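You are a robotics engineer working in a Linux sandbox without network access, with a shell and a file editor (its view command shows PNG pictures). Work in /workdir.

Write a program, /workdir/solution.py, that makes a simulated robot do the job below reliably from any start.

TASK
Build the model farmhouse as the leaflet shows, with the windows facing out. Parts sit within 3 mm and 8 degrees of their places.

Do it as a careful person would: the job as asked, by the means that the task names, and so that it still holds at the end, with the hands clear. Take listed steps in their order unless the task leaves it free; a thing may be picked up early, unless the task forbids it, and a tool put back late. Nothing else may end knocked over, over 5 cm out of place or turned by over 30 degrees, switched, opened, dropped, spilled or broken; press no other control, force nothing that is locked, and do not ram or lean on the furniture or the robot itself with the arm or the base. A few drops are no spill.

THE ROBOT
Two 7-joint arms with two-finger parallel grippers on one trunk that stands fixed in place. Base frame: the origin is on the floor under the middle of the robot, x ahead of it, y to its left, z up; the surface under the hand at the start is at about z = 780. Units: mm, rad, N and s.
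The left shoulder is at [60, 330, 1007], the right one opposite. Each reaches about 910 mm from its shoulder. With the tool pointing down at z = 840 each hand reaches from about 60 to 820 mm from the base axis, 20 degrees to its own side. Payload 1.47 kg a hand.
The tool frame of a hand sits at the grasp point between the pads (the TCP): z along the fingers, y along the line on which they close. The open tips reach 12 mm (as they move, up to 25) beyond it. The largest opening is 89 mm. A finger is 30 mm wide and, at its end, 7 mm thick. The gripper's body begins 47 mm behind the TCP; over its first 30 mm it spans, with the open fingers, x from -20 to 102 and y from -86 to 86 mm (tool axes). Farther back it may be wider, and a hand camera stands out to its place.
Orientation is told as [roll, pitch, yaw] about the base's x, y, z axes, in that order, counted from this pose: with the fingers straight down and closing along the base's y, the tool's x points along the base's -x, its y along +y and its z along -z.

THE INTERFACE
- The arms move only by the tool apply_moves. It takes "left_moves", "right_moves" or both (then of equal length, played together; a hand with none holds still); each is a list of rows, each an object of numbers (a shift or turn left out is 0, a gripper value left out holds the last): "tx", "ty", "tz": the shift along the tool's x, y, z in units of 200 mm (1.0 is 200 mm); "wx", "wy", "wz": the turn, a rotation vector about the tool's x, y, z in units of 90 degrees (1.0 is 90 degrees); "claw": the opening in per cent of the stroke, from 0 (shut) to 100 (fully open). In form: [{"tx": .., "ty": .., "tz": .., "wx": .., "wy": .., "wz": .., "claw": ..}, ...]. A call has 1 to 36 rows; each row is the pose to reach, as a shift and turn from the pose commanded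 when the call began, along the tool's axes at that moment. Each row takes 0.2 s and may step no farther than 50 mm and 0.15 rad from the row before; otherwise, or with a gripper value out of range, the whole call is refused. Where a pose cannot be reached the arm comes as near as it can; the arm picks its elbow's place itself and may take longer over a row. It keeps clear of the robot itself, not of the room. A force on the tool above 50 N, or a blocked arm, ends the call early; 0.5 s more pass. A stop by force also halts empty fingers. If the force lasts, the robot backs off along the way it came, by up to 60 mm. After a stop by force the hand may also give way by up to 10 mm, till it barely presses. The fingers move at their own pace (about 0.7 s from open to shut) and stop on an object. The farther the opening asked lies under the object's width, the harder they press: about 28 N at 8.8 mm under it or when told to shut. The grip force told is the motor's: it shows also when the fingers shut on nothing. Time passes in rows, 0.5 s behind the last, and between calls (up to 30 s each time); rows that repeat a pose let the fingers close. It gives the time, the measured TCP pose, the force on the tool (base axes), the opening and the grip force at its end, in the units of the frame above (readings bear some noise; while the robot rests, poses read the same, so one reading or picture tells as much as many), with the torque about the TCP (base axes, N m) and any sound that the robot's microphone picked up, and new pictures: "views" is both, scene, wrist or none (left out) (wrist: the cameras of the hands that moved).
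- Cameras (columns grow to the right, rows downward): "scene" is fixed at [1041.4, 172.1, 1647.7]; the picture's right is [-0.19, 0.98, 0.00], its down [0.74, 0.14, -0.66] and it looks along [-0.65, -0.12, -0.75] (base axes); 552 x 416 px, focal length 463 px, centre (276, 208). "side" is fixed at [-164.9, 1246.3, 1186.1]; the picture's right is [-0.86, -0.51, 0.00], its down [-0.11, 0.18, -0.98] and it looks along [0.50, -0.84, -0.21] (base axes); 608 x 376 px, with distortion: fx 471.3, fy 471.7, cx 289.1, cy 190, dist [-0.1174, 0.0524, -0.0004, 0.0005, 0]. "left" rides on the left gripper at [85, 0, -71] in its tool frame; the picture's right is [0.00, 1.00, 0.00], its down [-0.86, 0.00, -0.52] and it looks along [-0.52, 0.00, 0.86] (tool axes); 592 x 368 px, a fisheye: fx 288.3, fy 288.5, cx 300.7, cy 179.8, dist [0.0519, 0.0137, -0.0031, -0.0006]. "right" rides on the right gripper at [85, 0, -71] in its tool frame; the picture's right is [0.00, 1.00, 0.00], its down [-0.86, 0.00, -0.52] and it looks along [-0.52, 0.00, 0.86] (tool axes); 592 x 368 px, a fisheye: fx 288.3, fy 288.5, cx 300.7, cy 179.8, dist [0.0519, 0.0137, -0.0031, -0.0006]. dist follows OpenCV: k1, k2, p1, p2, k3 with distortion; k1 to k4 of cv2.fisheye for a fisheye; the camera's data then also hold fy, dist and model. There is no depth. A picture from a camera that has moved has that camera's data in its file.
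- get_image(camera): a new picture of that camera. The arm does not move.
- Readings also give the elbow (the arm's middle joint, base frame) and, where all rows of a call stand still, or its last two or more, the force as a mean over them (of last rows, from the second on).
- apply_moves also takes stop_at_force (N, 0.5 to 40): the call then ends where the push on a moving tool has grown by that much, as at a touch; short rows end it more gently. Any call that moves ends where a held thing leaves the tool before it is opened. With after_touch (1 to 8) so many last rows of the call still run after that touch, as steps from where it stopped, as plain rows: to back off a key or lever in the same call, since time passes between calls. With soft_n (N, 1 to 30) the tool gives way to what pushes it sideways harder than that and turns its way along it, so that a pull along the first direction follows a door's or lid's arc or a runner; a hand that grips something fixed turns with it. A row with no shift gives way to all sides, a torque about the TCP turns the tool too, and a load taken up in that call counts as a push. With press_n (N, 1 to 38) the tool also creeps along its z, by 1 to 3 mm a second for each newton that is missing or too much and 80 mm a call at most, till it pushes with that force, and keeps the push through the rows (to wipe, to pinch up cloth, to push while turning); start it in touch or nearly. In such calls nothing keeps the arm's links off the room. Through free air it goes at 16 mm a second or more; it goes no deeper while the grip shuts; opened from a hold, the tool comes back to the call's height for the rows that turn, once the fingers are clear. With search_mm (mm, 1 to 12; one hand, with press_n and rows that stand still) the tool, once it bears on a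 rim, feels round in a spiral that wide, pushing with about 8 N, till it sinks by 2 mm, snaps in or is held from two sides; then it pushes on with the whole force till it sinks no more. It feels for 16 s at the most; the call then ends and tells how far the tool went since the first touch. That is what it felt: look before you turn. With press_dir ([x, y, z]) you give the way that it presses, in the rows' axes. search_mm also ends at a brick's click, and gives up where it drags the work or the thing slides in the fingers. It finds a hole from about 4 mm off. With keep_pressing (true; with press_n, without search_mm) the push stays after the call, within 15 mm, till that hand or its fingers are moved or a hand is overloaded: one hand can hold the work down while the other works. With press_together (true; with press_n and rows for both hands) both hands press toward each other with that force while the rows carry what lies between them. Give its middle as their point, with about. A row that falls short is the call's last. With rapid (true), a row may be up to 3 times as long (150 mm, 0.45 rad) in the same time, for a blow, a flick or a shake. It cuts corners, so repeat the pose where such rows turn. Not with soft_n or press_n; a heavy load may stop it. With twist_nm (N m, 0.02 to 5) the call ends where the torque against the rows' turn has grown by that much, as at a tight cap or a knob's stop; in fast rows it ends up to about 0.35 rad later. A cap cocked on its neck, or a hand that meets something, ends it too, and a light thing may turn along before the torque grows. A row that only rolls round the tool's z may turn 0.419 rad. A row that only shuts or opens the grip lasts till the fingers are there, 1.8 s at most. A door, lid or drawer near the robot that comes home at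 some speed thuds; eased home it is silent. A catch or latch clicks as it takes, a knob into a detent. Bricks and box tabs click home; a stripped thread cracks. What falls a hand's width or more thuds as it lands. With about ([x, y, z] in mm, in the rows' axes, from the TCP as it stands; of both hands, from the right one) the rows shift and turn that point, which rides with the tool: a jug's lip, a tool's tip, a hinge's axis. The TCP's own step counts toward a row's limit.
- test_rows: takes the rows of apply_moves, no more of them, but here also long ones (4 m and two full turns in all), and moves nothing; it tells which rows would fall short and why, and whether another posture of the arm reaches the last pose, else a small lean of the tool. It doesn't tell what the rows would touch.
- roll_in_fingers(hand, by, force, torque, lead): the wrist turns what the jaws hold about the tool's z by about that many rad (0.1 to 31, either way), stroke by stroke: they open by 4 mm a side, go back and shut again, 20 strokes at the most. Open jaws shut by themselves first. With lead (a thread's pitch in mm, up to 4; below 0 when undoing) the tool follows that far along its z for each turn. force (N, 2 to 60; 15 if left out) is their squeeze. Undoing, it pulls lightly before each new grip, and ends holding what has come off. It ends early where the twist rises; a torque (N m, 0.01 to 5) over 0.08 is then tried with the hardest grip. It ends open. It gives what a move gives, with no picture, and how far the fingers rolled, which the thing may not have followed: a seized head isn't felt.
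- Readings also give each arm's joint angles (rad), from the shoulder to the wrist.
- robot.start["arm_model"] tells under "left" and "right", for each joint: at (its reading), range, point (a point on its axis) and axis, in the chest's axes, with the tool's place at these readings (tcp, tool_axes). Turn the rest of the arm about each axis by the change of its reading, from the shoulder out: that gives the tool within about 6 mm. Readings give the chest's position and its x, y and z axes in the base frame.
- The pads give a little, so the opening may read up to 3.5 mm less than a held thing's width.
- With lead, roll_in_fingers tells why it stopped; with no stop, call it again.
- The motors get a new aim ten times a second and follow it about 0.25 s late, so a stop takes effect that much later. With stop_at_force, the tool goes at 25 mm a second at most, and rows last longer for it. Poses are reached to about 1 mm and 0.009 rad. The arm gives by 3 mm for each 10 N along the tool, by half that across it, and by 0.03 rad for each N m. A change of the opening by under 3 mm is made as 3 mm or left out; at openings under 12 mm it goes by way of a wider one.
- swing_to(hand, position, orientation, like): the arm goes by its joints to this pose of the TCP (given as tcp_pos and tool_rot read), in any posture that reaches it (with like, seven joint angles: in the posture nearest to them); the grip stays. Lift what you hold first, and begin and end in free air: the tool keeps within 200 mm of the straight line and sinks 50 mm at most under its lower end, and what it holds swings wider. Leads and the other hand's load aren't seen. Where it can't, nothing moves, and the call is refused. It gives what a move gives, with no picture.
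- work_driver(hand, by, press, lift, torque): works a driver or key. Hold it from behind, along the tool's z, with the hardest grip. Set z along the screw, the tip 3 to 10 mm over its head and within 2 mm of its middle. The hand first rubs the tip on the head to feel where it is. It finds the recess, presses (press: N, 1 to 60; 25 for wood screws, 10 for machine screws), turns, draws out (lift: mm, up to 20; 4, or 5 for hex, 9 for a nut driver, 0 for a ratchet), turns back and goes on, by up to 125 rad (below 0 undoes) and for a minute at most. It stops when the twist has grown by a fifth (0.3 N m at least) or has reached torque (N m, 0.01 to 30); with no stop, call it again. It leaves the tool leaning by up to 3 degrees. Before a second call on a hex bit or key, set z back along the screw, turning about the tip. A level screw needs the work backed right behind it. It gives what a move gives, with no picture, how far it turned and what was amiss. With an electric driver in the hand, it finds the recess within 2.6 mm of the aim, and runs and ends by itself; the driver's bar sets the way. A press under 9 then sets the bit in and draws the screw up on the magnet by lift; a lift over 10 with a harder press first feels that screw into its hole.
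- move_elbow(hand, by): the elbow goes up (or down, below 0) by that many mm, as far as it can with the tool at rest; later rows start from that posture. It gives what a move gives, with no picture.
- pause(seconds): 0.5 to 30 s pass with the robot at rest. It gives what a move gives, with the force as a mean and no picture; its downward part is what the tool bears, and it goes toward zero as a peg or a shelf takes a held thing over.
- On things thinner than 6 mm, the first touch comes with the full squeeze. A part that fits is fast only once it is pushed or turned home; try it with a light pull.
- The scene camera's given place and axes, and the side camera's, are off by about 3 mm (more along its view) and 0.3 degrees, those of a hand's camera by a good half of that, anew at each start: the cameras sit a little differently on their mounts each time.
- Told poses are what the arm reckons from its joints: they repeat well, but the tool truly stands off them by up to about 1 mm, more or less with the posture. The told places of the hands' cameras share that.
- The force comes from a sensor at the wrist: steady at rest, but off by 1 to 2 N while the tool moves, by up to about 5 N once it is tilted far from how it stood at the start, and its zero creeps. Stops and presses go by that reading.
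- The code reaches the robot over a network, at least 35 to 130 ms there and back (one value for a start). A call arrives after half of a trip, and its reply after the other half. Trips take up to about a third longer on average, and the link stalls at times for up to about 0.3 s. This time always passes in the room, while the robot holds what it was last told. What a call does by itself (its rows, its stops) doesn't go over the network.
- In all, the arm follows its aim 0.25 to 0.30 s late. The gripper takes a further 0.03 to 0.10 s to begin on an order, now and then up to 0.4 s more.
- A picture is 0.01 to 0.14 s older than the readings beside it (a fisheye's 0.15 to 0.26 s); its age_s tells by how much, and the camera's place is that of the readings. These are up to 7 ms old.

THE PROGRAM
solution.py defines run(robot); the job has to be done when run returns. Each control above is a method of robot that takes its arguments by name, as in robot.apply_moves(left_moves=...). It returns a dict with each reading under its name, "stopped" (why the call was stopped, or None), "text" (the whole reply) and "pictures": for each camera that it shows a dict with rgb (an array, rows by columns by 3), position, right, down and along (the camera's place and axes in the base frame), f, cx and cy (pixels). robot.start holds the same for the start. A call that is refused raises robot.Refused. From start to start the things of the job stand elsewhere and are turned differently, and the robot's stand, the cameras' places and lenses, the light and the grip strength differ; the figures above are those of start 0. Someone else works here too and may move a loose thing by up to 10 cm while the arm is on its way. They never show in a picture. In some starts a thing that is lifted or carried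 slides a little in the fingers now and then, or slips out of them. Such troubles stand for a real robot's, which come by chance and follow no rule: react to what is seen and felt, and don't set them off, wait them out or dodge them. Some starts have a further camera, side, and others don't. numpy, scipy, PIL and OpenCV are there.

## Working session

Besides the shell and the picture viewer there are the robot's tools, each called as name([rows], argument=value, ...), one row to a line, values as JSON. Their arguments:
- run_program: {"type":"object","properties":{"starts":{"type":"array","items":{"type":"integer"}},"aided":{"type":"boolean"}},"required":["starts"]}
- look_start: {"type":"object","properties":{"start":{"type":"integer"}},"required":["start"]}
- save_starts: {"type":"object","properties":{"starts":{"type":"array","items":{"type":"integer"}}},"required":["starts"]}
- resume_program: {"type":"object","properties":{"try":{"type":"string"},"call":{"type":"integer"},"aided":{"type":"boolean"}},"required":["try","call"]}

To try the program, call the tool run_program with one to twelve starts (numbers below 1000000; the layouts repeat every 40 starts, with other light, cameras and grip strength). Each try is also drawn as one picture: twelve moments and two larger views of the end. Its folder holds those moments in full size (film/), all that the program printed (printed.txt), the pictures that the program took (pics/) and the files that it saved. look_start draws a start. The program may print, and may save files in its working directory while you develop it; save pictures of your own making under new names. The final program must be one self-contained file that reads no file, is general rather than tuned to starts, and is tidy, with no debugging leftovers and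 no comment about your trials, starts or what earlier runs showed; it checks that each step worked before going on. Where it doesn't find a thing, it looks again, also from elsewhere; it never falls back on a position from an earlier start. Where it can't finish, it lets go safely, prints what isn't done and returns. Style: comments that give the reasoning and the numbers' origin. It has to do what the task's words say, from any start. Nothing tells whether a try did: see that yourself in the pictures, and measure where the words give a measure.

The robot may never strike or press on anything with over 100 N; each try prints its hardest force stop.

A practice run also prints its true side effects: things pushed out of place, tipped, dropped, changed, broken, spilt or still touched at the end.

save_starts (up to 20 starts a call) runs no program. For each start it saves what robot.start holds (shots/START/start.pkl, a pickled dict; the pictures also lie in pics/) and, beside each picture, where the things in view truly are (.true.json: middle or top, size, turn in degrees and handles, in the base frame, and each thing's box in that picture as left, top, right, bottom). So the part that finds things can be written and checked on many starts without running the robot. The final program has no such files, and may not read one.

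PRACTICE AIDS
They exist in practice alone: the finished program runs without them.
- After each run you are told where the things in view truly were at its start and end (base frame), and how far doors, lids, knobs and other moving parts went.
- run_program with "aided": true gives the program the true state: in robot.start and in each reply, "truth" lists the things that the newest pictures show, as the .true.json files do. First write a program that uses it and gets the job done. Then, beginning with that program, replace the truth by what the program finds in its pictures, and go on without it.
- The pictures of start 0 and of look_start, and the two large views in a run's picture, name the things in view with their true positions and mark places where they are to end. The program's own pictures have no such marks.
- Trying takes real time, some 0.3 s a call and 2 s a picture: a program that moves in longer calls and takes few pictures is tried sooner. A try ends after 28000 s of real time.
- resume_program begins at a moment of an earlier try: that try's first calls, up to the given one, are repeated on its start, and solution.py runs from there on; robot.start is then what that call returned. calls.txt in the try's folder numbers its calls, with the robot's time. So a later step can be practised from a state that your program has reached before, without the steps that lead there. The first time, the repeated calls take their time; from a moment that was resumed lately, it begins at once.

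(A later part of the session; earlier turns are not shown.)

```bash
cd /workdir; show(){ echo "== $1"; grep -v test_rows runs/029_start$1/diag.txt | grep -v -E "peck|track|straight|rim |swing|  lower|  load" | awk -F'[|\\]]' -v a=$2 -v b=$3 '$2>=a && $2<=b' | cut -c1-150; }; show 1028 640 810; show 1002 1020 1110; show 1008 525 690; show 1017 245 330; show 1021 470 562
```

```text
== 1028
[1362|640]   confirm long beam 0.68 0.1 0.1 0.6 / 0.4 -0.1 0.0
[1371|646] !! FORCED DROP long beam 341 55 933 house 400 50 836
[1373|648] !! dropped
[1400|662] DETECT long beam cpu 14
[1400|662] DETECT long beam cpu 5
[1400|662] FIND 5 views; missing ['long beam']
[1470|691] DETECT long beam cpu 2
[1470|691] DETECT long beam cpu 3
[1470|691] FIND 12 views; missing ['long beam']
[1526|721] DETECT long beam cpu 3
[1526|721] DETECT long beam cpu 3
[1526|721] FIND 12 views; missing ['long beam']
[1526|721] GRASP left long beam at 474 245 798 cost 0.4 gap 22 tilt 0/0 lean 0 tip -0 0 7 -> 378 51 883 real 1910
[1540|723]   confirm long beam 0.64 0.6 -0.1 1.3 / -0.2 -0.0 0.1
[1550|729]   confirm house 0.49 -0.7 -1.2 0.2 / -0.1 0.1 -0.2
[1573|743]   seat long beam 0.35 max 0.9 z -0.7..0.3 slant 45
[1573|743] PLACED long beam seen off by 0.2 -0.4 -0.2 / -0.2 0.5 0.3 house 413.1 49.6 790.0 -89.9
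[1640|777] DETECT long beam cpu 3
[1640|777] FIND 12 views; missing ['long beam']
[1699|807] DETECT long beam cpu 3
[1699|807] FIND 12 views; missing ['long beam']
[1699|807] !! no way was found to bring a long beam to its place
== 1002
[1187|1021]   seat long beam 0.31 max 0.9 z -0.6..0.5 slant 45
[1187|1021] PLACED long beam seen off by -0.2 -0.6 -0.1 / -0.1 0.5 0.1 house 464.6 -100.3 789.1 -90.0
[1187|1021] GRASP left long beam at 362 335 797 cost 1.4 gap 22 tilt 15/15 lean 0 tip -1 0 -3 -> 500 -100 882 real 1620
[1193|1023]   confirm long beam 0.62 1.0 -0.0 1.3 / -0.3 -0.1 -0.3
[1204|1029] !! FORCED DROP long beam 476 -28 931 house 450 -100 840
[1206|1031] !! dropped
[1236|1047] DETECT long beam cpu 12
[1236|1047] DETECT long beam cpu 6
[1236|1047] FIND 5 views; missing ['long beam']
[1301|1075] DETECT long beam cpu 3
[1301|1075] DETECT long beam cpu 5
[1301|1075] FIND 12 views; missing ['long beam']
[1372|1107] DETECT long beam cpu 2
[1372|1107] DETECT long beam cpu 6
[1372|1107] FIND 12 views; missing ['long beam']
[1372|1107] !! no way was found to bring a long beam to its place
== 1008
[1082|527]   seat short beam 0.67 max 0.5 z -0.2..0.2 slant 45
[1082|527] PLACED short beam seen off by 0.2 0.2 0.0 / -0.1 -0.5 0.2 house 498.7 -194.6 789.5 85.1
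[1082|527] GRASP right long beam at 412 244 798 cost 0.9 gap 22 tilt 0/0 lean 0 tip 0 0 -7 -> 535 -198 882 real 1352
[1086|529]   confirm long beam 0.65 0.9 0.1 0.8 / -0.1 -0.3 0.1
[1097|535] !! FORCED DROP long beam 515 -124 930 house 513 -196 835
[1099|537] !! dropped
[1112|548] DETECT long beam cpu 15
[1112|548] DETECT long beam cpu 6
[1112|548] FIND 5 views; missing ['long beam']
[1182|575] DETECT long beam cpu 3
[1182|575] DETECT long beam cpu 3
[1182|575] FIND 12 views; missing ['long beam']
[1242|604] DETECT long beam cpu 3
[1242|604] DETECT long beam cpu 4
[1242|604] FIND 12 views; missing ['long beam']
[1242|604] GRASP left long beam at 412 285 798 cost 2.2 gap 22 tilt 15/15 lean 0 tip -1 0 -3 -> 535 -198 882 real 1528
[1256|606]   confirm long beam 0.68 0.9 0.1 1.0 / -0.1 -0.2 -0.0
[1268|612]   confirm house 0.47 -0.1 1.5 0.1 / 0.1 -0.3 -0.1
[1307|628]   seat long beam 0.41 max 0.7 z -0.5..0.2 slant 45
[1307|628] PLACED long beam seen off by -0.5 -0.2 -0.1 / 0.3 0.3 0.1 house 498.7 -194.2 789.5 84.9
[1362|656] DETECT long beam cpu 4
[1362|656] FIND 12 views; missing ['long beam']
[1421|686] DETECT long beam cpu 5
[1421|686] FIND 12 views; missing ['long beam']
[1421|686] !! no way was found to bring a long beam to its place
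== 1017
[ 529|248]   confirm window beam 0.57 -0.3 0.3 -0.0 / 0.7 0.1 0.1
[ 529|248] GRASP right window beam at 428 -159 799 cost 0.5 gap 23 tilt 0/0 lean 0 tip 19 -1 9 -> 602 -99 864 real 684
[ 531|250]   confirm window beam 0.56 0.2 0.3 0.4 / 0.8 0.2 0.1
[ 542|256] !! FORCED DROP window beam 500 -127 914 house 552 -99 831
[ 544|258] !! dropped
[ 557|269] DETECT long beam cpu 13
[ 557|269] DETECT long beam cpu 5
[ 557|269] FIND 5 views; missing ['long beam']
[ 625|296] DETECT long beam cpu 3
[ 625|296] DETECT long beam cpu 4
[ 625|296] FIND 12 views; missing ['long beam']
[ 681|325] DETECT long beam cpu 2
[ 681|325] DETECT long beam cpu 2
[ 681|325] FIND 12 views; missing ['long beam']
[ 693|328] !! no way was found to bring a window beam to its place
== 1021
[1045|473]   seat long beam 0.51 max 0.6 z -0.2..0.1 slant 45
[1045|473] PLACED long beam seen off by 0.0 0.4 -0.0 / -0.9 -0.0 0.0 house 565.0 -100.3 789.4 -90.1
[1045|473] HANDOVER? short beam
[1060|476] GRASP left short beam at 651 122 797 cost 1.7 gap 22 tilt 15/15 lean 0 tip 1 0 -3 -> 564 -146 891 real 1388
[1070|479]   confirm short beam 0.53 -0.4 -0.1 0.5 / -0.0 -0.2 -0.2
[1081|485]   confirm house 0.48 -0.0 -0.1 0.1 / 0.0 0.1 0.0
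[1104|497]   seat short beam 0.61 max 0.9 z -0.8..0.5 slant 46
[1104|497] PLACED short beam seen off by -0.0 -0.2 -0.1 / -0.6 0.9 0.2 house 566.5 -99.8 790.1 -90.1
[1104|497] HANDOVER? short beam
[1104|497] EASE short beam 544 -28 808 up -0.00 1.00 0.00
[1104|497] HANDOVER? short beam
[1135|500] DRAG short beam 544 -28 808 right by -11 28 0 tilt 40
[1135|500] !! the right arm has no way to where it is needed
[1135|500] HANDOVER? short beam
[1135|500] EASE short beam 544 -28 808 up -0.00 1.00 0.00
[1135|500] HANDOVER? short beam
[1135|500] DRAG short beam 544 -28 808 left by -11 28 0 tilt 40
[1163|502]   confirm short beam 0.64 0.7 -0.2 0.7 / 0.0 0.0 -0.0
[1165|504] !! the left arm was stopped (stopped in row 2 (left hand): the force on the tool changed by as much as was asked; the commanded pose now li
[1167|505] HANDOVER? short beam
[1167|505] EASE short beam 545 -28 808 up 0.00 1.00 0.00
[1167|505] HANDOVER? short beam
[1167|505] DRAG short beam 545 -28 808 left by -21 21 0 tilt 40
[1189|507]   confirm short beam 0.41 -0.2 1.5 0.1 / 0.0 0.0 -1.9
[1192|509] !! the left arm was stopped (stopped in row 3 (left hand): the force on the tool changed by as much as was asked; the commanded pose now li
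[1194|510] HANDOVER? short beam
[1194|510] EASE short beam 545 -26 808 up 0.00 1.00 0.00
[1194|510] HANDOVER? short beam
[1194|510] DRAG short beam 545 -26 808 left by -11 28 0 tilt 40
[1215|512]   confirm short beam 0.43 -0.1 0.2 0.3 / -0.0 -0.1 -0.2
[1218|514] !! the left arm was stopped (stopped in row 3 (left hand): the force on the tool changed by as much as was asked; the commanded pose now li
[1220|515] HANDOVER? short beam
[1220|515] EASE short beam 545 -26 809 up -0.00 1.00 0.00
[1220|515] HANDOVER? short beam
[1220|515] DRAG short beam 545 -26 809 left by -11 28 0 tilt 40
[1245|517]   confirm short beam 0.35 -1.0 -0.3 0.3 / 0.0 -0.1 -0.0
[1247|519] !! the left arm was stopped (stopped in row 3 (left hand): the force on the tool changed by as much as was asked; the commanded pose now li
[1249|520] HANDOVER? short beam
[1249|520] EASE short beam 544 -27 809 up -0.00 1.00 0.00
[1249|520] HANDOVER? short beam
[1249|520] !! no way was found to bring a short beam to its place
[1303|534] DETECT house cpu 30 0.37 at 564 -103 844 up -0.01 -0.02 1.00
[1303|534] DETECT short beam cpu 8 0.64 at 560 -29 808 up 0.00 1.00 -0.00
[1303|534] FIND 5 views; missing []
[1303|534] HANDOVER? short beam
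[1303|534] EASE short beam 560 -29 808 up 0.00 1.00 -0.00
[1303|534] HANDOVER? short beam
[1303|534] DRAG short beam 560 -29 808 left by -21 21 0 tilt 40
[1335|536]   confirm short beam 0.74 0.3 0.0 0.3 / -0.0 -0.1 -0.3
[1338|538] !! the left arm was stopped (stopped in row 3 (left hand): the force on the tool changed by as much as was asked; the commanded pose now li
[1340|539] HANDOVER? short beam
[1340|539] EASE short beam 560 -29 808 up -0.00 1.00 0.00
[1340|539] HANDOVER? short beam
[1340|539] DRAG short beam 560 -29 808 left by -21 21 0 tilt 40
[1362|541]   confirm short beam 0.76 -0.2 -0.3 0.4 / 0.0 -0.2 -0.0
[1366|543] !! the left arm was stopped (stopped in row 5 (left hand): the force on the tool changed by as much as was asked; the commanded pose now li
[1370|545] HANDOVER? short beam
[1370|545] EASE short beam 560 -29 809 up -0.01 1.00 0.00
[1370|545] HANDOVER? short beam
[1370|545] !! no way was found to bring a short beam to its place
[1421|560] DETECT short beam cpu 12 0.66 at 560 -29 808 up 0.00 1.00 -0.00
[1421|560] FIND 5 views; missing []
[1421|560] HANDOVER? short beam
[1421|560] EASE short beam 560 -29 808 up 0.00 1.00 -0.00
[1421|560] HANDOVER? short beam
[1421|560] !! no way was found to bring a short beam to its place
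```

```bash
cd /workdir && show(){ echo "== $1"; grep -v test_rows runs/029_start$1/diag.txt | grep -v -E "peck|track|straight|rim |swing|  lower|  load" | awk -F'[|\\]]' -v a=$2 -v b=$3 '$2>=a && $2<=b' | cut -c1-150; }; show 1009 750 905; show 1012 1280 1370; for s in 1012 1004 1002 1009; do grep -v test_rows runs/029_start$s/diag.txt | grep -v -E "peck|track|straight|rim " | awk '/GRASP/{g=$0} /STOPPED.*left the tool|has left the fingers/{print "   " substr(g,1,120); print "   " substr($0,1,60); w=1} w&&/DETECT/{print "   " substr($0,1,100); w=0}'; done
```

```text
== 1009
[1537|754]   seat gable 0.57 max 1.6 z -0.4..0.3 slant 44
[1537|754] PLACED gable seen off by 0.7 1.2 -0.0 / 0.8 -0.2 0.1 house 415.9 48.9 789.8 -90.2
[1542|756] GRASP right roof at 471 -329 816 cost 0.8 gap 24 tilt 3/0 lean 0 tip 0 0 35 -> 416 48 901 real 1939
[1546|758]   confirm roof 0.73 0.2 0.2 -0.2 / -0.0 0.1 -0.1
[1558|764] !! FORCED DROP roof 431 -46 1009 house 402 49 861
[1560|766] !! dropped
[1580|779] DETECT house cpu 15
[1580|779] DETECT roof cpu 24
[1580|779] DETECT house cpu 5
[1580|779] DETECT roof cpu 5
[1580|779] FIND 5 views; missing ['house', 'roof']
[1666|810] DETECT house cpu 7 0.34 at 402 50 861 up 0.02 -0.01 1.00
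[1666|810] DETECT roof cpu 1
[1666|810] DETECT roof cpu 3
[1666|810] FIND 12 views; missing ['roof']
[1732|840] DETECT roof cpu 4
[1732|840] DETECT roof cpu 4
[1732|840] FIND 12 views; missing ['roof']
[1732|840] !! no way was found to bring a roof to its place
[1798|872] DETECT house cpu 7
[1798|872] DETECT house cpu 5
[1798|872] DETECT roof cpu 4
[1798|872] FIND 12 views; missing ['house', 'roof']
[1870|901] DETECT house cpu 5
[1870|901] DETECT house cpu 7
[1870|901] DETECT roof cpu 4
[1870|901] FIND 12 views; missing ['house', 'roof']
[1870|901] !! the house is not to be seen
== 1012
[2668|1288]   seat gable 0.56 max 0.6 z -0.4..-0.2 slant 45
[2668|1288] PLACED gable seen off by 0.1 0.5 -0.3 / -0.1 0.1 -0.1 house 414.5 -100.1 789.1 -90.1
[2668|1288] GRASP right roof at 425 -465 820 cost 0.4 gap 24 tilt 0/0 lean 0 tip 0 0 35 -> 415 -100 900 real 2860
[2676|1290]   confirm roof 0.70 0.5 -0.0 0.1 / -0.3 -0.1 -0.1
[2686|1296] !! FORCED DROP roof 416 -140 1006 house 401 -100 860
[2688|1298] !! dropped
[2704|1309] DETECT roof cpu 28
[2704|1309] DETECT roof cpu 12
[2704|1309] DETECT spire cpu 0
[2704|1309] FIND 5 views; missing ['roof', 'spire']
[2782|1336] DETECT roof cpu 5
[2782|1336] DETECT roof cpu 6
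[2782|1336] DETECT spire cpu 0
[2782|1336] FIND 12 views; missing ['roof', 'spire']
[2852|1368] DETECT roof cpu 5
[2852|1368] DETECT roof cpu 5
[2852|1368] DETECT spire cpu 0
[2852|1368] FIND 12 views; missing ['roof', 'spire']
[2852|1368] !! no way was found to bring a roof to its place
   [ 138| 55] GRASP left trough at 354 -216 797 cost 3.4 gap 54 tilt 15/15 lean 0 tip 3 0 14 -> 363 -180 796 real 211
   [ 156| 63]   STOPPED stopped in row 5 (left hand): the held 
   [ 182| 76] DETECT trough cpu 9 0.40 at 363 -180 805 up -1.00 -0.00 -0.00
   [1746|836] GRASP left long beam at 424 14 986 cost 4.0 gap 22 tilt 47/15 lean 0 tip -15 0 -3 -> 307 35 798 real 1924
   [1771|849]   STOPPED stopped in row 20 (left hand): the held
   [1804|865] DETECT long beam cpu 13 0.58 at 326 33 797 up -0.00 -0.00 1.00
   [2222|1061] GRASP left short beam at 305 370 789 cost 8.0 gap 22 tilt 15/15 lean 0 tip 1 0 5 -> 427 125 798 real 2417
   [2238|1070]   STOPPED stopped in row 6 (left hand): the held
   [2254|1081] DETECT short beam cpu 6 0.64 at 357 267 798 up 0.00 -0.00 1.00
   [2457|1186] GRASP right gable at 312 -474 809 cost 2.6 gap 22 tilt 30/30 lean 0 tip 2 0 11 -> 451 -100 891 real 2659
   [2474|1193]   STOPPED stopped in row 4 (right hand): the hel
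   [2497|1208] DETECT gable cpu 12 0.64 at 313 -475 809 up -0.00 0.00 1.00
   [ 662|307] GRASP left short beam at 431 83 809 cost 7.6 gap 18 tilt 10/0 lean 10 tip 32 0 -1 -> 411 -141 798 real 868
   [ 690|315]   STOPPED stopped in row 4 (left hand): the held 
   [ 728|332] DETECT short beam cpu 8 0.59 at 486 93 809 up -0.00 -0.00 1.00
   [ 728|332] GRASP left short beam at 486 93 809 cost 2.9 gap 22 tilt 15/15 lean 0 tip 31 0 -3 -> 411 -141 798 real 934
   [ 751|338]   STOPPED stopped in row 4 (left hand): the held 
   [ 784|354] DETECT short beam cpu 9 0.59 at 488 100 809 up -0.00 0.00 1.00
   [ 878|854] GRASP left short beam at 552 268 797 cost 0.5 gap 22 tilt 0/0 lean 0 tip 0 0 -6 -> 464 -146 873 real 1272
   [ 891|862]   STOPPED stopped in row 6 (left hand): the held 
   [ 904|873] DETECT short beam cpu 5 0.53 at 543 234 797 up -0.00 0.00 1.00
   [ 904|873] GRASP left short beam at 543 234 797 cost 0.5 gap 22 tilt 0/0 lean 0 tip 0 0 -6 -> 464 -146 873 real 1306
   [ 920|881]   STOPPED stopped in row 1 (left hand): the held 
   [ 935|894] DETECT short beam cpu 5 0.56 at 544 234 798 up 0.00 -0.00 1.00
   [1318|652] GRASP left gable at 300 -249 810 cost 0.2 gap 22 tilt 0/0 lean 0 tip 0 0 8 -> 380 50 892 real 1658
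   [1333|658]   STOPPED stopped in row 4 (left hand): the held 
   [1353|671] DETECT gable cpu 11 0.65 at 300 -251 809 up -0.00 0.00 1.00
```

```bash
cd /workdir && ls && wc -l src/*.py && cat build.sh && cat src/a_geometry.py src/b_models.py
```

```text
__pycache__
build.sh
dev
lst.py
mont.py
pics
runs
shots
solution.py
src
start0
stats.py
   207 src/a_geometry.py
   195 src/b_models.py
   148 src/c_view.py
   134 src/d_arm.py
   193 src/e_scene.py
   302 src/f_find.py
   240 src/g_plan.py
   224 src/h_handle.py
   361 src/i_job.py
  2004 total
cd /workdir; cat src/[a-z]_*.py > solution.py; if [ "$1" = diag ]; then cat dev/diag.py >> solution.py; fi; python -m py_compile solution.py && wc -l solution.py
import collections
import contextlib
import functools
import itertools

import cv2
import numpy as np
from scipy import ndimage
from scipy.spatial import ConvexHull
from scipy.spatial.transform import Rotation

# ----------------------------------------------------------------------------------------------
# Geometry. A pose is a 4 x 4 matrix; lengths are mm, angles are degrees unless said otherwise.
# ----------------------------------------------------------------------------------------------
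X, Y, Z = np.eye(3)


def turn(axis, degrees):
    T = np.eye(4)
    T[:3, :3] = cv2.Rodrigues(np.radians(degrees) * np.asarray(axis, float))[0]
    return T


def shift(x=0.0, y=0.0, z=0.0):
    T = np.eye(4)
    T[:3, 3] = x, y, z
    return T


def inv(T):
    out = np.eye(4)
    out[:3, :3] = T[:3, :3].T
    out[:3, 3] = -T[:3, 3] @ T[:3, :3]
    return out


def apply(T, points):
    return np.asarray(points) @ T[:3, :3].T + T[:3, 3]


def unit(v):
    v = np.asarray(v, float)
    return v / np.maximum(np.linalg.norm(v, axis=-1, keepdims=True), 1e-9)


def dot(a, b):
    return np.einsum('...i,...i->...', a, b)


def angle_of(cosine):
    return np.degrees(np.arccos(np.clip(cosine, -1, 1)))


def rotvec(R):
    return Rotation.from_matrix(R[:3, :3]).as_rotvec()


def nudge(T, step):
    """T shifted by step[:3] and turned about its own origin by step[3:] (rad), in outer axes."""
    out = T.copy()
    out[:3, :3] = cv2.Rodrigues(np.asarray(step[3:], float))[0] @ T[:3, :3]
    out[:3, 3] += step[:3]
    return out


def difference(A, B):
    """The step that nudges B onto A."""
    return np.concatenate([A[:3, 3] - B[:3, 3], rotvec(A[:3, :3] @ B[:3, :3].T)])


def apart(A, B):
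    step = difference(A, B)
    return np.linalg.norm(step[:3]), np.degrees(np.linalg.norm(step[3:]))


def about(point, R):
    """The turn R, made about a point."""
    return shift(*point) @ R @ shift(*-np.asarray(point))


def grid(*axes):
    """All points of the grid over these axes; the last index runs over the coordinates."""
    return np.stack(np.meshgrid(*axes, indexing='ij'), -1).astype(float)


def heading(v):
    return np.degrees(np.arctan2(v[..., 1], v[..., 0]))


def box(x, y, z, paint):
    """A single number stands for a range that is even about zero."""
    ranges = [(-r, r) if np.isscalar(r) else r for r in (x, y, z)]
    return np.array(list(itertools.product(*ranges)), float), paint


def prism(outline_xz, y, paint):
    ends = (-y, y) if np.isscalar(y) else y
    return np.array([(x, e, z) for x, z in outline_xz for e in ends], float), paint


def lathe(profile_rz, paint, x=0.0, y=0.0, sides=20):
    angles = np.arange(sides) * 2 * np.pi / sides
    return np.array([(x + r * np.cos(a), y + r * np.sin(a), z)
                     for r, z in profile_rz for a in angles]), paint


def posed(T, pieces):
    return [(apply(T, corners), paint) for corners, paint in pieces]


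class Solid:
    """A union of convex pieces, each given as (corners, paint), for ray and distance queries."""

    def __init__(self, pieces):
        self.pieces = pieces
        self.hulls = [ConvexHull(corners) for corners, _ in pieces]
        planes = [h.equations[np.unique(h.equations.round(4) + 0.0, axis=0, return_index=True)[1]]
                  for h in self.hulls]
        self.starts = np.cumsum([0] + [len(p) for p in planes[:-1]])
        self.planes = np.vstack(planes).astype(np.float32)
        self.corners = np.vstack([corners for corners, _ in pieces])
        self.low, self.high = self.corners.min(0), self.corners.max(0)
        self.middle = (self.low + self.high) / 2
        self.radius = np.linalg.norm(self.corners - self.middle, axis=1).max()

    def gaps(self, points):
        """Distance of each point from each piece (below 0 inside; too small off a corner)."""
        heights = self.planes[:, :3] @ points.T.astype(np.float32) + self.planes[:, 3:]
        return np.maximum.reduceat(heights, self.starts).T

    def hides(self, eye, points):
        """Which of the points have a piece between them and the eye."""
        hidden = np.zeros(len(points), bool)
        rays = points - eye
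        nearest = np.clip(rays @ (self.middle - eye) / dot(rays, rays), 0, 1)
        close = np.linalg.norm(eye + nearest[:, None] * rays - self.middle, axis=1) < self.radius
        if close.any():
            slope = self.planes[:, :3] @ rays[close].T.astype(np.float32)
            slope[np.abs(slope) < 1e-6] = 1e-6
            crossing = -(self.planes[:, :3] @ eye.astype(np.float32) + self.planes[:, 3])[:, None] / slope
            enter = np.maximum.reduceat(np.where(slope < 0, crossing, 0), self.starts)
            leave = np.minimum.reduceat(np.where(slope > 0, crossing, 1), self.starts)
            hidden[close] = (np.maximum(enter, 0) < np.minimum(leave, 1)).any(0)
        return hidden


class Shape(Solid):
    """A solid with sample points on its edges (to fit it to pictures) and on its faces."""

    def __init__(self, pieces, spacing=2.5):
        super().__init__(pieces)
        self.paints = np.array([paint for _, paint in pieces])
        self._sample_edges(spacing)
        self._sample_faces(spacing)

    def _cover(self, points, owner):
        """The other piece that each point lies in, or -1."""
        gaps = self.gaps(points)
        gaps[np.arange(len(points)), owner] = 1
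        return np.where(gaps.min(1) < 0, gaps.argmin(1), -1)

    def _sample_edges(self, spacing):
        rows, first = [], 0
        for k, hull in enumerate(self.hulls):
            for i, j in {(min(i, j), max(i, j)) for i, near in enumerate(hull.neighbors) for j in near}:
                normals = hull.equations[[i, j], :3]
                if normals[0] @ normals[1] > 0.9999:
                    continue
                a, b = np.intersect1d(hull.simplices[i], hull.simplices[j])
                along = hull.points[b] - hull.points[a]
                inward, widths = [], []
                for plane, other in ((hull.equations[i], normals[1]), (hull.equations[j], normals[0])):
                    way = unit(np.cross(plane[:3], along))
                    inward.append(-way if way @ other > 0 else way)
                    face = hull.points[np.abs(hull.points @ plane[:3] + plane[3]) < 1e-3]
                    widths.append(((face - hull.points[a]) @ inward[-1]).max())
                count = max(1, round(np.linalg.norm(along) / spacing))
                rows += [(first + a, first + b, (n + 0.5) / count, k, normals, inward, widths) for n in range(count)]
            first += len(hull.points)
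        a, b, share, owner, normals, inward, widths = map(np.array, zip(*rows))
        points = self.corners[a] + share[:, None] * (self.corners[b] - self.corners[a])
        # An edge shows where both its faces lie bare, or where one runs into another paint.
        cover = np.stack([self._cover(points + 0.1 * normals[:, f] + 0.15 * inward[:, f], owner) for f in (0, 1)], 1)
        bare = cover < 0
        seam = (bare.sum(1) == 1) & (self.paints[cover.max(1)] != self.paints[owner])
        keep = bare.all(1) | seam
        self.edge, self.edge_way = points[keep], unit(self.corners[b] - self.corners[a])[keep]
        self.edge_normals, self.edge_widths, self.edge_bare = normals[keep], widths[keep], bare[keep]
        self.edge_out = unit(((normals + inward * seam[:, None, None]) * bare[..., None]).sum(1))[keep]
        self.edge_sharp = dot(normals[:, 0], normals[:, 1])[keep] < np.cos(np.radians(33))

    def _sample_faces(self, spacing):
        random = np.random.default_rng(0)
        points, normals, owner = [], [], []
        for k, hull in enumerate(self.hulls):
            corners = hull.points[hull.simplices]
            area = np.linalg.norm(np.cross(corners[:, 1] - corners[:, 0], corners[:, 2] - corners[:, 0]), axis=1) / 2
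            count = int(area.sum() / (1.2 * spacing) ** 2) + 4
            face = np.searchsorted(np.cumsum(area), (np.arange(count) + 0.5) / count * area.sum())
            points.append(np.einsum('ij,ijk->ik', random.dirichlet((1, 1, 1), count), corners[face]))
            normals.append(hull.equations[face, :3])
            owner.append(np.full(count, k))
        points, normals, owner = map(np.concatenate, (points, normals, owner))
        keep = self._cover(points + 0.1 * normals, owner) < 0
        self.face, self.face_normal, self.face_paint = points[keep], normals[keep], self.paints[owner[keep]]




# ----------------------------------------------------------------------------------------------
# The kit. Sizes were measured in close pictures. They are those of the edges as they show, which
# the bevels put up to 0.7 mm inside the true size.
# ----------------------------------------------------------------------------------------------
BOTH = (-1, 1)
TABLE_Z, MAT_Z = 780.0, 789.0
# A paint's tone on a level face, as logarithms against the mat's: brightness, red over green, green over blue.
PAINTS = {'pine': (0.47, 0.39, 0.15), 'larch': (0.02, 0.57, 0.2), 'dark': (-0.25, 0.42, 0.0), 'lawn': (0.12, 0.08, 0.29),
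          'white': (0.72, 0.23, -0.1), 'stone': (0.1, 0.22, -0.1), 'slate': (0.1, 0.28, -0.1), 'water': (0.4, -0.18, -0.4),
          'red': (0.0, 1.1, -0.08)}
UPRIGHT, ON_SIDE, ON_END = np.eye(4), turn(X, 90), turn(Y, 90)


def beam(length, paint):
    """14 wide and 18 high, with a notch 16 wide in top and bottom, 10 from either end."""
    inner, outer, end = length / 2 - 26.1, length / 2 - 10.15, length / 2 - 0.5
    return [box(inner, 6.75, 8.3, paint),
            *(box((s * inner, s * outer), 6.75, 4.0, paint) for s in BOTH),
            *(box((s * outer, s * end), 6.75, 8.3, paint) for s in BOTH)]


def spins(count):
    return [turn(Z, 360 * k / count) for k in range(count)]


def pinch(spin, width, across, heights):
    """A way to hold a part. In axes turned by spin the pads close along y, width apart, on the
    patch that spans the ranges across (x) and heights (z)."""
    x, z = (np.linspace(*r, 1 + int(r[1] - r[0])) for r in (across, heights))
    return spin, width, grid(x, 0, z).reshape(-1, 3)


class Kind:
    """twins are the turns that leave the part the same; rests are the ways it can lie. sought is
    the shape by which it is searched for, if that is not its own."""

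    def __init__(self, name, pieces, twins, rests=(UPRIGHT,), pinches=(), spacing=2.0, sought=None):
        self.name, self.twins, self.rests, self.pinches = name, np.array(twins), rests, pinches
        self.shape = Shape(pieces, spacing)
        self.sought = sought or self.shape
        self.ups = np.concatenate([(rest @ self.twins)[:, 2, :3] for rest in rests])

    def rest_angle(self, T):
        """How far the part at T leans from the nearest way that it can lie."""
        return angle_of((self.ups @ T[2, :3]).max())

    def same_way_up(self, T, other):
        return ((T @ self.twins)[:, 2, :3] @ other[2, :3]).max() > 0.7

    def is_upright(self, T):
        return self.same_way_up(T, UPRIGHT)

    def twin_near(self, T, other):
        """The same placing of the part as T, written so that it is turned least from other."""
        return max(T @ self.twins, key=lambda same: np.sum(same[:3, :3] * other[:3, :3]))

    def misfit(self, T, other):
        """How far apart two placings are: the mm between their middles, and the degrees."""
        middle = shift(*self.shape.middle)
        distance, angle = apart(self.twin_near(T, other) @ middle, other @ middle)
        is_round = len(self.twins) > 4
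        return distance, angle_of(T[:3, 2] @ other[:3, 2]) if is_round else angle

    def levelled(self, T, pivot):
        """T turned about the pivot into the nearest way that the part can lie."""
        up = T[:3, :3] @ self.ups[(self.ups @ T[2, :3]).argmax()]
        return about(pivot, turn(unit(np.cross(up, Z)), self.rest_angle(T))) @ T

    def settled(self, T):
        """T made level, if it is within the pictures' error (2 mm) of a way that the part can lie."""
        level = self.levelled(T, apply(T, self.shape.middle))
        return level if np.abs(apply(level, self.shape.corners) - apply(T, self.shape.corners)).max() < 2 else T


FLIPS = [UPRIGHT, turn(Y, 180), turn(Z, 180), turn(X, 180)]
SHORT = Kind('short beam', beam(108, 'pine'), FLIPS, [UPRIGHT, ON_SIDE],
             [pinch(UPRIGHT, 14, (-53.5, 53.5), (-8, 8)), pinch(ON_SIDE, 18, (-28, 28), (-6.5, 6.5))])
LONG = Kind('long beam', beam(128, 'larch'), FLIPS, [UPRIGHT, ON_SIDE],
            [pinch(UPRIGHT, 14, (-63.5, 63.5), (-8, 8)), pinch(ON_SIDE, 18, (-38, 38), (-6.5, 6.5))])
# The windows stand 1.3 mm proud, so a pad has to lie on one of them fully or the beam sits askew.
WINDOW = Kind('window beam', [*beam(128, 'larch'), *(box((s * 14.2, s * 24), (-7.3, -6.75), 6, 'window') for s in BOTH)],
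              FLIPS[:2], [UPRIGHT, ON_SIDE, inv(ON_SIDE)],
              [*(pinch(shift(s * 19, -0.65), 15.3, (-5, 5), (-8, 8)) for s in BOTH), LONG.pinches[1]])
GABLE = Kind('gable', [prism([(-63.7, 4.7), (-63.7, 11.4), (0, 39.8), (63.7, 11.4), (63.7, 4.7)], 6.9, 'larch'),
                       box(37.9, 6.9, (0, 4.7), 'larch'), *(box((s * 53.9, s * 63.7), 6.9, (0, 4.7), 'larch') for s in BOTH)],
             spins(2), [UPRIGHT, ON_SIDE],
             [pinch(UPRIGHT, 14, (-62, 62), (1, 37)), pinch(shift(z=20) @ ON_SIDE, 40, (-1, 1), (-6.5, 6.5))])
TROUGH = Kind('trough', [box(8.5, 22.3, (0, 17.7), 'stone'), box(5.9, 18.9, (17.7, 18), 'water')],
              spins(2), [UPRIGHT, ON_END, turn(X, 180)],
              [pinch(turn(Z, 90), 18, (-22, 22), (1, 17)), pinch(UPRIGHT, 46, (-8, 8), (1, 17))], 1.5)
# The rail is toward -y; the two holes go over the pins of the ledge.
BALCONY = Kind('balcony', [box(35.5, 10.7, (0, 3.7), 'dark'), box(35.5, (-10.7, -7.1), (3.7, 21.5), 'dark'),
                           *(box((s * 32, s * 35.5), (-7.1, 10.7), (3.7, 21.5), 'dark') for s in BOTH),
                           *(lathe([(3.2, 3.7), (3.2, 4)], 'hole', s * 20, 1, 12) for s in BOTH)],
               spins(1), [UPRIGHT, ON_SIDE, inv(ON_SIDE), turn(X, 180)], [pinch(turn(Z, 90), 72, (-10, 10), (1, 21))], 1.5)
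CHIMNEY = Kind('chimney', [box(8.9, 8.9, (0, 29), 'white'), box(9.7, 9.7, (29, 32.4), 'red')],
               spins(4), [UPRIGHT, ON_SIDE, turn(X, 180)], [pinch(spin, 19.4, (-9, 9), (14, 32)) for spin in spins(4)[:2]], 1.5)
TURRET = Kind('turret', [lathe([(10, 0), (10, 11.5)], 'larch'), lathe([(9, 11.5), (9, 28.6)], 'larch'),
                         lathe([(10, 28.6), (10, 32.6)], 'larch'), lathe([(2.6, 32.6), (2.6, 41.3)], 'pine', sides=12)],
              spins(12), [UPRIGHT, ON_SIDE], [pinch(spin, 20, (0, 0), (1, 32)) for spin in spins(12)[:6]], 1.5)
SPIRE = Kind('spire', [lathe([(12.4, 0), (12.4, 9.1), (5.1, 20.8)], 'red'), lathe([(5.1, 20.8), (1, 34.7)], 'red')],
             spins(12), [UPRIGHT, turn(X, 113)], [pinch(spin, 24.8, (0, 0), (1, 9)) for spin in spins(12)[:6]], 1.5)
# The ridge runs along y, with the turret's pin toward -y. The block below drops between the gables.
ROOF = Kind('roof', [*(prism([(0, 30.6), (0, 35.8), (s * 77.9, 1.7), (s * 75.5, -2.9)], 65.8, 'slate') for s in BOTH),
                     box(7.7, 65.6, (32, 47.2), 'dark'), lathe([(2.6, 47.2), (2.6, 57.2)], 'pine', 0, -40, 12),
                     prism([(29, 21), (47, 13), (47, 27.5), (29, 27.5)], (25, 43), 'white'),
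                     box((34.2, 41.8), (30.2, 37.8), (27.5, 37.4), 'pine'), box(10, 28, (16, 27), 'pine')],
            spins(1), [UPRIGHT], [pinch(turn(Z, 90), 16, (-30, 30), (36, 47))], 3.0)
# The origin is at the foot of the walls' middle. The balcony's ledge is toward -y, the trough's pit toward +x.
BASE = Kind('base', [*(box(x, (-87.9, 59.5), (0, 11.5), 'lawn') for x in ((-97.7, 69.8), (90.2, 97.7))),
                     *(box((69.8, 90.2), y, (0, z), 'lawn') for y, z in (((-87.9, -76.2), 11.5), ((-76.2, -27.8), 7), ((-27.8, 59.5), 11.5))),
                     box(52.6, 42.8, (11.5, 47.3), 'white'),
                     *(piece for s in BOTH for piece in posed(shift(s * 46, 0, 47.7) @ turn(Z, 90), beam(108, 'pine'))),
                     box(33.8, (-69.8, -42.8), (42.9, 47.5), 'dark'),
                     *(lathe([(2, 47.5), (2, 55.5)], 'pine', s * 20, -57, 12) for s in BOTH)], spins(1), spacing=3.0)
# Two parts have the same outline whichever way up they lie. What tells is where the flowers and the water
# are: these patches, each with the red over green (see PAINTS) of the part's body and its own.
MARKS = {BALCONY: (Shape([box(31, (-11.3, -11.29), (17.5, 20), 'red')], 1.0), 0.4, 0.75),
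         TROUGH: (Shape([box(4, 17, (18.2, 18.21), 'water')], 1.0), 0.22, -0.18)}
LOGS, COURSE = (SHORT, LONG, WINDOW, GABLE), 9


def pair(kind, offset, z):
    """Two parts opposite each other, each with its -y side facing out."""
    return [(kind, BASE, turn(Z, yaw) @ shift(0, -offset, z)) for yaw in ((90, 270) if kind is SHORT else (0, 180))]


# The leaflet's steps in their order: each part, the part that locates it, and its place in that
# part's axes. Each course of beams is 9 mm higher than the last.
STEPS = [(TROUGH, BASE, shift(80, -52, 7)), (BALCONY, BASE, shift(0, -58, 47.8)),
         *pair(LONG, 36, 56.8), *pair(SHORT, 46, 65.8), *pair(WINDOW, 36, 74.8), *pair(SHORT, 46, 83.8),
         *pair(LONG, 36, 92.8), *pair(SHORT, 46, 101.8), *pair(GABLE, 36, 102), (ROOF, BASE, shift(z=111.4)),
         (TURRET, ROOF, shift(0, -40, 47.4)), (CHIMNEY, ROOF, shift(38, 34, 27.7)), (SPIRE, TURRET, shift(z=32.8))]

# The board that the kit lies on (origin amid its top) and the leaflet's sheet (origin amid its foot).
BOARD = Shape([box(134.5, 459.5, (TABLE_Z - MAT_Z, 0), 'pine')], 8.0)
MAT = Shape([box(128.5, 453.5, (-0.3, 0), 'mat')], 8.0)
LEAFLET = Shape([box((0, 2), 214, (0, 299), 'white')], 8.0)
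LEAFLET_PLACE = shift(154, -36, TABLE_Z + 2 - MAT_Z) @ turn(Y, 23)


# ----------------------------------------------------------------------------------------------
# The hand, in tool axes, measured in pictures that one hand took of the other.
# ----------------------------------------------------------------------------------------------
FULL_GAP = 88.7
CAMERA = shift(85, 0, -71) @ turn(Y, -31.15) @ turn(Z, 90)
DOWN = turn(Y, 180)


def tip_of(gap):
    """How far the tips reach beyond the TCP: the fingers swing on links of 55 mm."""
    return np.sqrt(55 ** 2 - (gap / 2 - 8.9) ** 2) - 30.04


def fingers(gap):
    """Each has a pad, a plate behind it and a rib behind that, all with rounded corners."""
    tip, pieces = tip_of(gap), []
    for half, back, front, radius, layer in ((14.7, 39.3, 1.1, 2.8, (0.15, 1.7)), (16.2, 40.8, 0.15, 4, (1.7, 6.9)),
                                             (7.9, 45, 9.6, 3.2, (6.9, 14))):
        side = [(half, radius - back), (half - radius, -back), (half, -front - radius),
                (half - 0.29 * radius, -front - 0.29 * radius), (half - radius, -front)]
        outline = [(s * x, tip + z) for s in BOTH for x, z in side]
        pieces += [prism(outline, s * (gap / 2 + np.array(layer)), 'finger') for s in BOTH]
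    return pieces


def linkage(gap):
    h, t = gap / 2, tip_of(gap)
    outline = [(h, t - 40), (h + 5, t - 34), (h + 17, t - 34), (h + 50, t - 66), (h + 44, t - 86), (12, -70), (12, -60)]
    return [(np.array([(x, s * y, z) for x in (-15, 15) for y, z in outline]), 'link') for s in BOTH]


BODY = [box((-24, 33), 53, (-100, -44), 'body'), box(38, 56, (-185, -100), 'body'), box((-58, -35), 25, (-120, -80), 'body'),
        prism([(38, -128), (38, -105), (76, -65), (100, -65), (110, -85), (100, -100)], 14, 'body'),
        lathe([(50, -300), (50, -185)], 'body', sides=10)]


@functools.cache
def hand(gap):
    """The hand at a whole number of mm of opening."""
    return Solid(fingers(gap) + linkage(gap) + BODY)


@functools.cache
def hand_as_part(gap):
    """For the other hand to keep clear of; 3 mm wider, since either arm may truly stand 1 mm off."""
    return Kind('hand', [(corners + 3 * np.sign(corners) * X, paint) for corners, paint in hand(gap).pieces], spins(1), spacing=4.0)


@functools.cache
def hand_in_view(gap):
    """The part of it that its own camera sees."""
    return Solid(fingers(gap) + linkage(gap) + BODY[:1])
```

```bash
cd /workdir && cat src/c_view.py
```

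```text
# ----------------------------------------------------------------------------------------------
# Pictures, and fitting a shape's edges to them.
# ----------------------------------------------------------------------------------------------
class View:
    """One picture of a hand camera that stood at pose. blockers are the (solid, pose) pairs of
    the hand and its load, which may stand in the picture. cast is the camera's colour cast."""

    def __init__(self, picture, pose, blockers=(), cast=(0, 0, 0)):
        self.pose, self.blockers, self.cast = pose, list(blockers), np.float32(cast)
        self.focal = np.array([picture['f'], picture['fy']])
        self.centre = np.array([picture['cx'], picture['cy']])
        self.dist = np.array(picture['dist'])
        self.rgb = np.asarray(picture['rgb'])
        self.size = np.array(self.rgb.shape[1::-1])
        self.smooth = cv2.GaussianBlur(self.rgb.astype(np.float32), (0, 0), 0.7)
        self.slopes = [cv2.Scharr(self.smooth, cv2.CV_32F, 1 - k, k, scale=1 / 32) for k in (0, 1)]

    @property
    def eye(self):
        return self.pose[:3, 3]

    def tones(self):
        """The picture in the terms of PAINTS, with the mat's usual tone taken off."""
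        mix = np.float32([[1 / 3, 1, 0], [1 / 3, -1, 1], [1 / 3, 0, -1]])
        return np.log(self.smooth + 8) @ mix - np.float32([4.65, -0.22, 0.2]) - self.cast

    def project(self, points):
        """OpenCV's fisheye model."""
        q = (points - self.eye) @ self.pose[:3, :3]
        off_axis = np.maximum(np.hypot(q[..., 0], q[..., 1]), 1e-9)
        angle = np.minimum(np.arctan2(off_axis, q[..., 2]), 1.5)
        a2, k = angle * angle, self.dist
        scale = angle * (1 + a2 * (k[0] + a2 * (k[1] + a2 * (k[2] + a2 * k[3])))) / off_axis
        return q[..., :2] * scale[..., None] * self.focal + self.centre

    def sees(self, points, others=(), border=4):
        pixels = self.project(points)
        seen = ((pixels > border) & (pixels < self.size - 1 - border)).all(-1)
        for solid, T in [*self.blockers, *others]:
            if seen.any():
                back = inv(T)
                seen[seen] = ~solid.hides(apply(back, self.eye), apply(back, points[seen]))
        return seen


def sample(image, pixels):
    flat = pixels.reshape(len(pixels), -1, 2).astype(np.float32)
    values = cv2.remap(image, flat, None, cv2.INTER_LINEAR, borderMode=cv2.BORDER_REPLICATE)
    return values.reshape(pixels.shape[:-1] + image.shape[2:])


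def visible_edges(shape, T, view, others):
    """The edge samples that should show in the picture, and which of them lie on the outline."""
    to_eye = apply(inv(T), view.eye) - shape.edge
    distance = np.linalg.norm(to_eye, axis=1, keepdims=True)
    facing = np.einsum('ifk,ik->if', shape.edge_normals, to_eye / distance)
    front = (facing > 0) & shape.edge_bare
    outline = front.sum(1) == 1
    # The two edges of a face that looks under 2.5 px wide blur into one: keep the outer one only.
    sliver = (front & (facing * shape.edge_widths * view.focal[0] / distance < 2.5)).any(1)
    index = np.flatnonzero(outline | (front.all(1) & shape.edge_sharp & ~sliver))
    lifted = apply(T, shape.edge[index] + 0.4 * shape.edge_out[index])
    index = index[view.sees(lifted, [(shape, T), *others])]
    return index, outline[index], (sliver & shape.edge_sharp)[index]


def match_edges(shape, T, view, visible, reach):
    """Looks across each visible edge sample, up to reach px, for the picture's edge. Gives the
    points, how many px they move across the edge per mm, the px to go, a weight of 0 to 1, and
    the weight that a perfect edge would have there."""
    index, outline, sliver = visible
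    points = apply(T, shape.edge[index])
    pixels = view.project(points)
    per_mm = (view.project(points[:, None] + 0.1 * np.eye(3)) - pixels[:, None]) / 0.1
    along = np.einsum('ik,ikj->ij', shape.edge_way[index] @ T[:3, :3].T, per_mm)
    end_on = np.linalg.norm(along, axis=1) < 0.2 * np.linalg.norm(per_mm, axis=(1, 2))
    along = unit(along)
    across = along[:, ::-1] * [1, -1]
    steps = np.arange(-np.ceil(reach) - 1, np.ceil(reach) + 1.1, 0.5)
    grid = (pixels[:, None, None] + steps[:, None, None] * across[:, None, None]
            + np.array([-1.0, 1.0])[:, None] * along[:, None, None])
    dx, dy = (sample(slope, grid).mean(2) for slope in view.slopes)
    slope_across = np.linalg.norm(dx * across[:, None, :1] + dy * across[:, None, 1:], axis=2)
    slope_along = np.linalg.norm(dx * along[:, None, :1] + dy * along[:, None, 1:], axis=2)
    # Contrast counts against the local brightness, so that dark parts and dim rooms score alike.
    light = sample(view.smooth, grid[:, :, 0]).mean(2) + 30
    contrast = np.maximum(slope_across - 1.5 * slope_along - 1.0, 0) / light
    before, here, after = slope_across[:, :-2], slope_across[:, 1:-1], slope_across[:, 2:]
    strength = np.where((here >= before) & (here > after), contrast[:, 1:-1], 0)
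    strength = strength / (strength + 0.04)
    best = (strength * np.exp(-(steps[1:-1] / reach) ** 2)).argmax(1)
    a, b, c, strength = (v[np.arange(len(best)), best] for v in (before, here, after, strength))
    offset = steps[1:-1][best] + 0.25 * (a - c) / np.minimum(a - 2 * b + c, -1e-6) * (strength > 0)
    wanted = np.where(outline, 1, 0.6) * np.where(sliver, 0.4, 1) * ~end_on
    return points, np.einsum('ikj,ij->ik', per_mm, across), offset, strength * wanted, wanted


def twist_rows(points, per_mm, origin):
    """How the edge offsets change with a nudge about origin."""
    return np.hstack([per_mm, np.cross(points - origin, per_mm)])




def fit(body, T, views, others, spread, reaches=(8, 5, 3, 2, 2), frame=None):
    """Moves a rigid body, a list of (shape, pose in the body), from T till its edges lie on those
    in the pictures. spread is how far T may be off: three shifts and three turns, along the axes
    of frame (by default the base's axes, through the body's middle)."""
    frame = shift(*apply(T @ body[0][1], body[0][0].middle)) if frame is None else frame
    stiffness = 1 / np.concatenate([spread[:3], np.radians(spread[3:])]) ** 2
    axes, held, moved = np.kron(np.eye(2), frame[:3, :3]), inv(frame) @ T, np.zeros(6)
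    for count, reach in enumerate(reaches):
        placed = [(shape, T @ local) for shape, local in body]
        if count % 3 == 0:
            visible = [[visible_edges(*item, view, [*others, *placed[:k], *placed[k + 1:]]) for view in views]
                       for k, item in enumerate(placed)]
        normal, pull = np.diag(stiffness), -stiffness * moved
        for item, by_view in zip(placed, visible):
            for view, edges in zip(views, by_view):
                if len(edges[0]):
                    points, per_mm, offset, weight, _ = match_edges(*item, view, edges, reach)
                    weight = weight / (1 + (offset / (0.35 * reach)) ** 2)
                    rows = twist_rows(points, per_mm, frame[:3, 3] + axes[:3, :3] @ moved[:3]) @ axes
                    normal += rows.T @ (rows * weight[:, None])
                    pull += rows.T @ (weight * offset)
        moved += np.linalg.solve(normal, pull)
        T = nudge(frame, axes @ moved) @ held
    return T


def calibrate(picture, gap):
    """The camera's true place on its mount, from where its picture shows the fingers' outline."""
    view, both, links = View(picture, CAMERA), Shape(fingers(gap), 1.5), Solid(linkage(gap))
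    # The mount is off by about 1 mm across the view, 1.7 mm along it, and 0.1 degrees.
    stiffness, moved = 1 / np.array([1, 1, 1.7, 0.002, 0.002, 0.002]) ** 2, np.zeros(6)
    for reach in (7, 5, 4, 3, 2, 2, 1.5, 1.5):
        view.pose = CAMERA @ nudge(UPRIGHT, moved)
        index, outline, _ = visible_edges(both, UPRIGHT, view, [(links, UPRIGHT)])
        behind = both.edge[index] + 0.6 * both.edge_out[index]
        behind += 60 * unit(behind - view.eye)
        keep = outline & ~both.hides(view.eye, behind) & ~links.hides(view.eye, behind)
        points, per_mm, offset, weight, _ = match_edges(both, UPRIGHT, view, (index[keep], True, False), reach)
        weight = 4 * weight / (1 + (offset / (0.35 * reach)) ** 2)
        rows = -twist_rows(points, per_mm, view.eye) @ np.kron(np.eye(2), CAMERA[:3, :3])
        moved += np.linalg.solve(rows.T @ (rows * weight[:, None]) + np.diag(stiffness),
                                 rows.T @ (weight * offset) - stiffness * moved)
    return nudge(UPRIGHT, moved)
```

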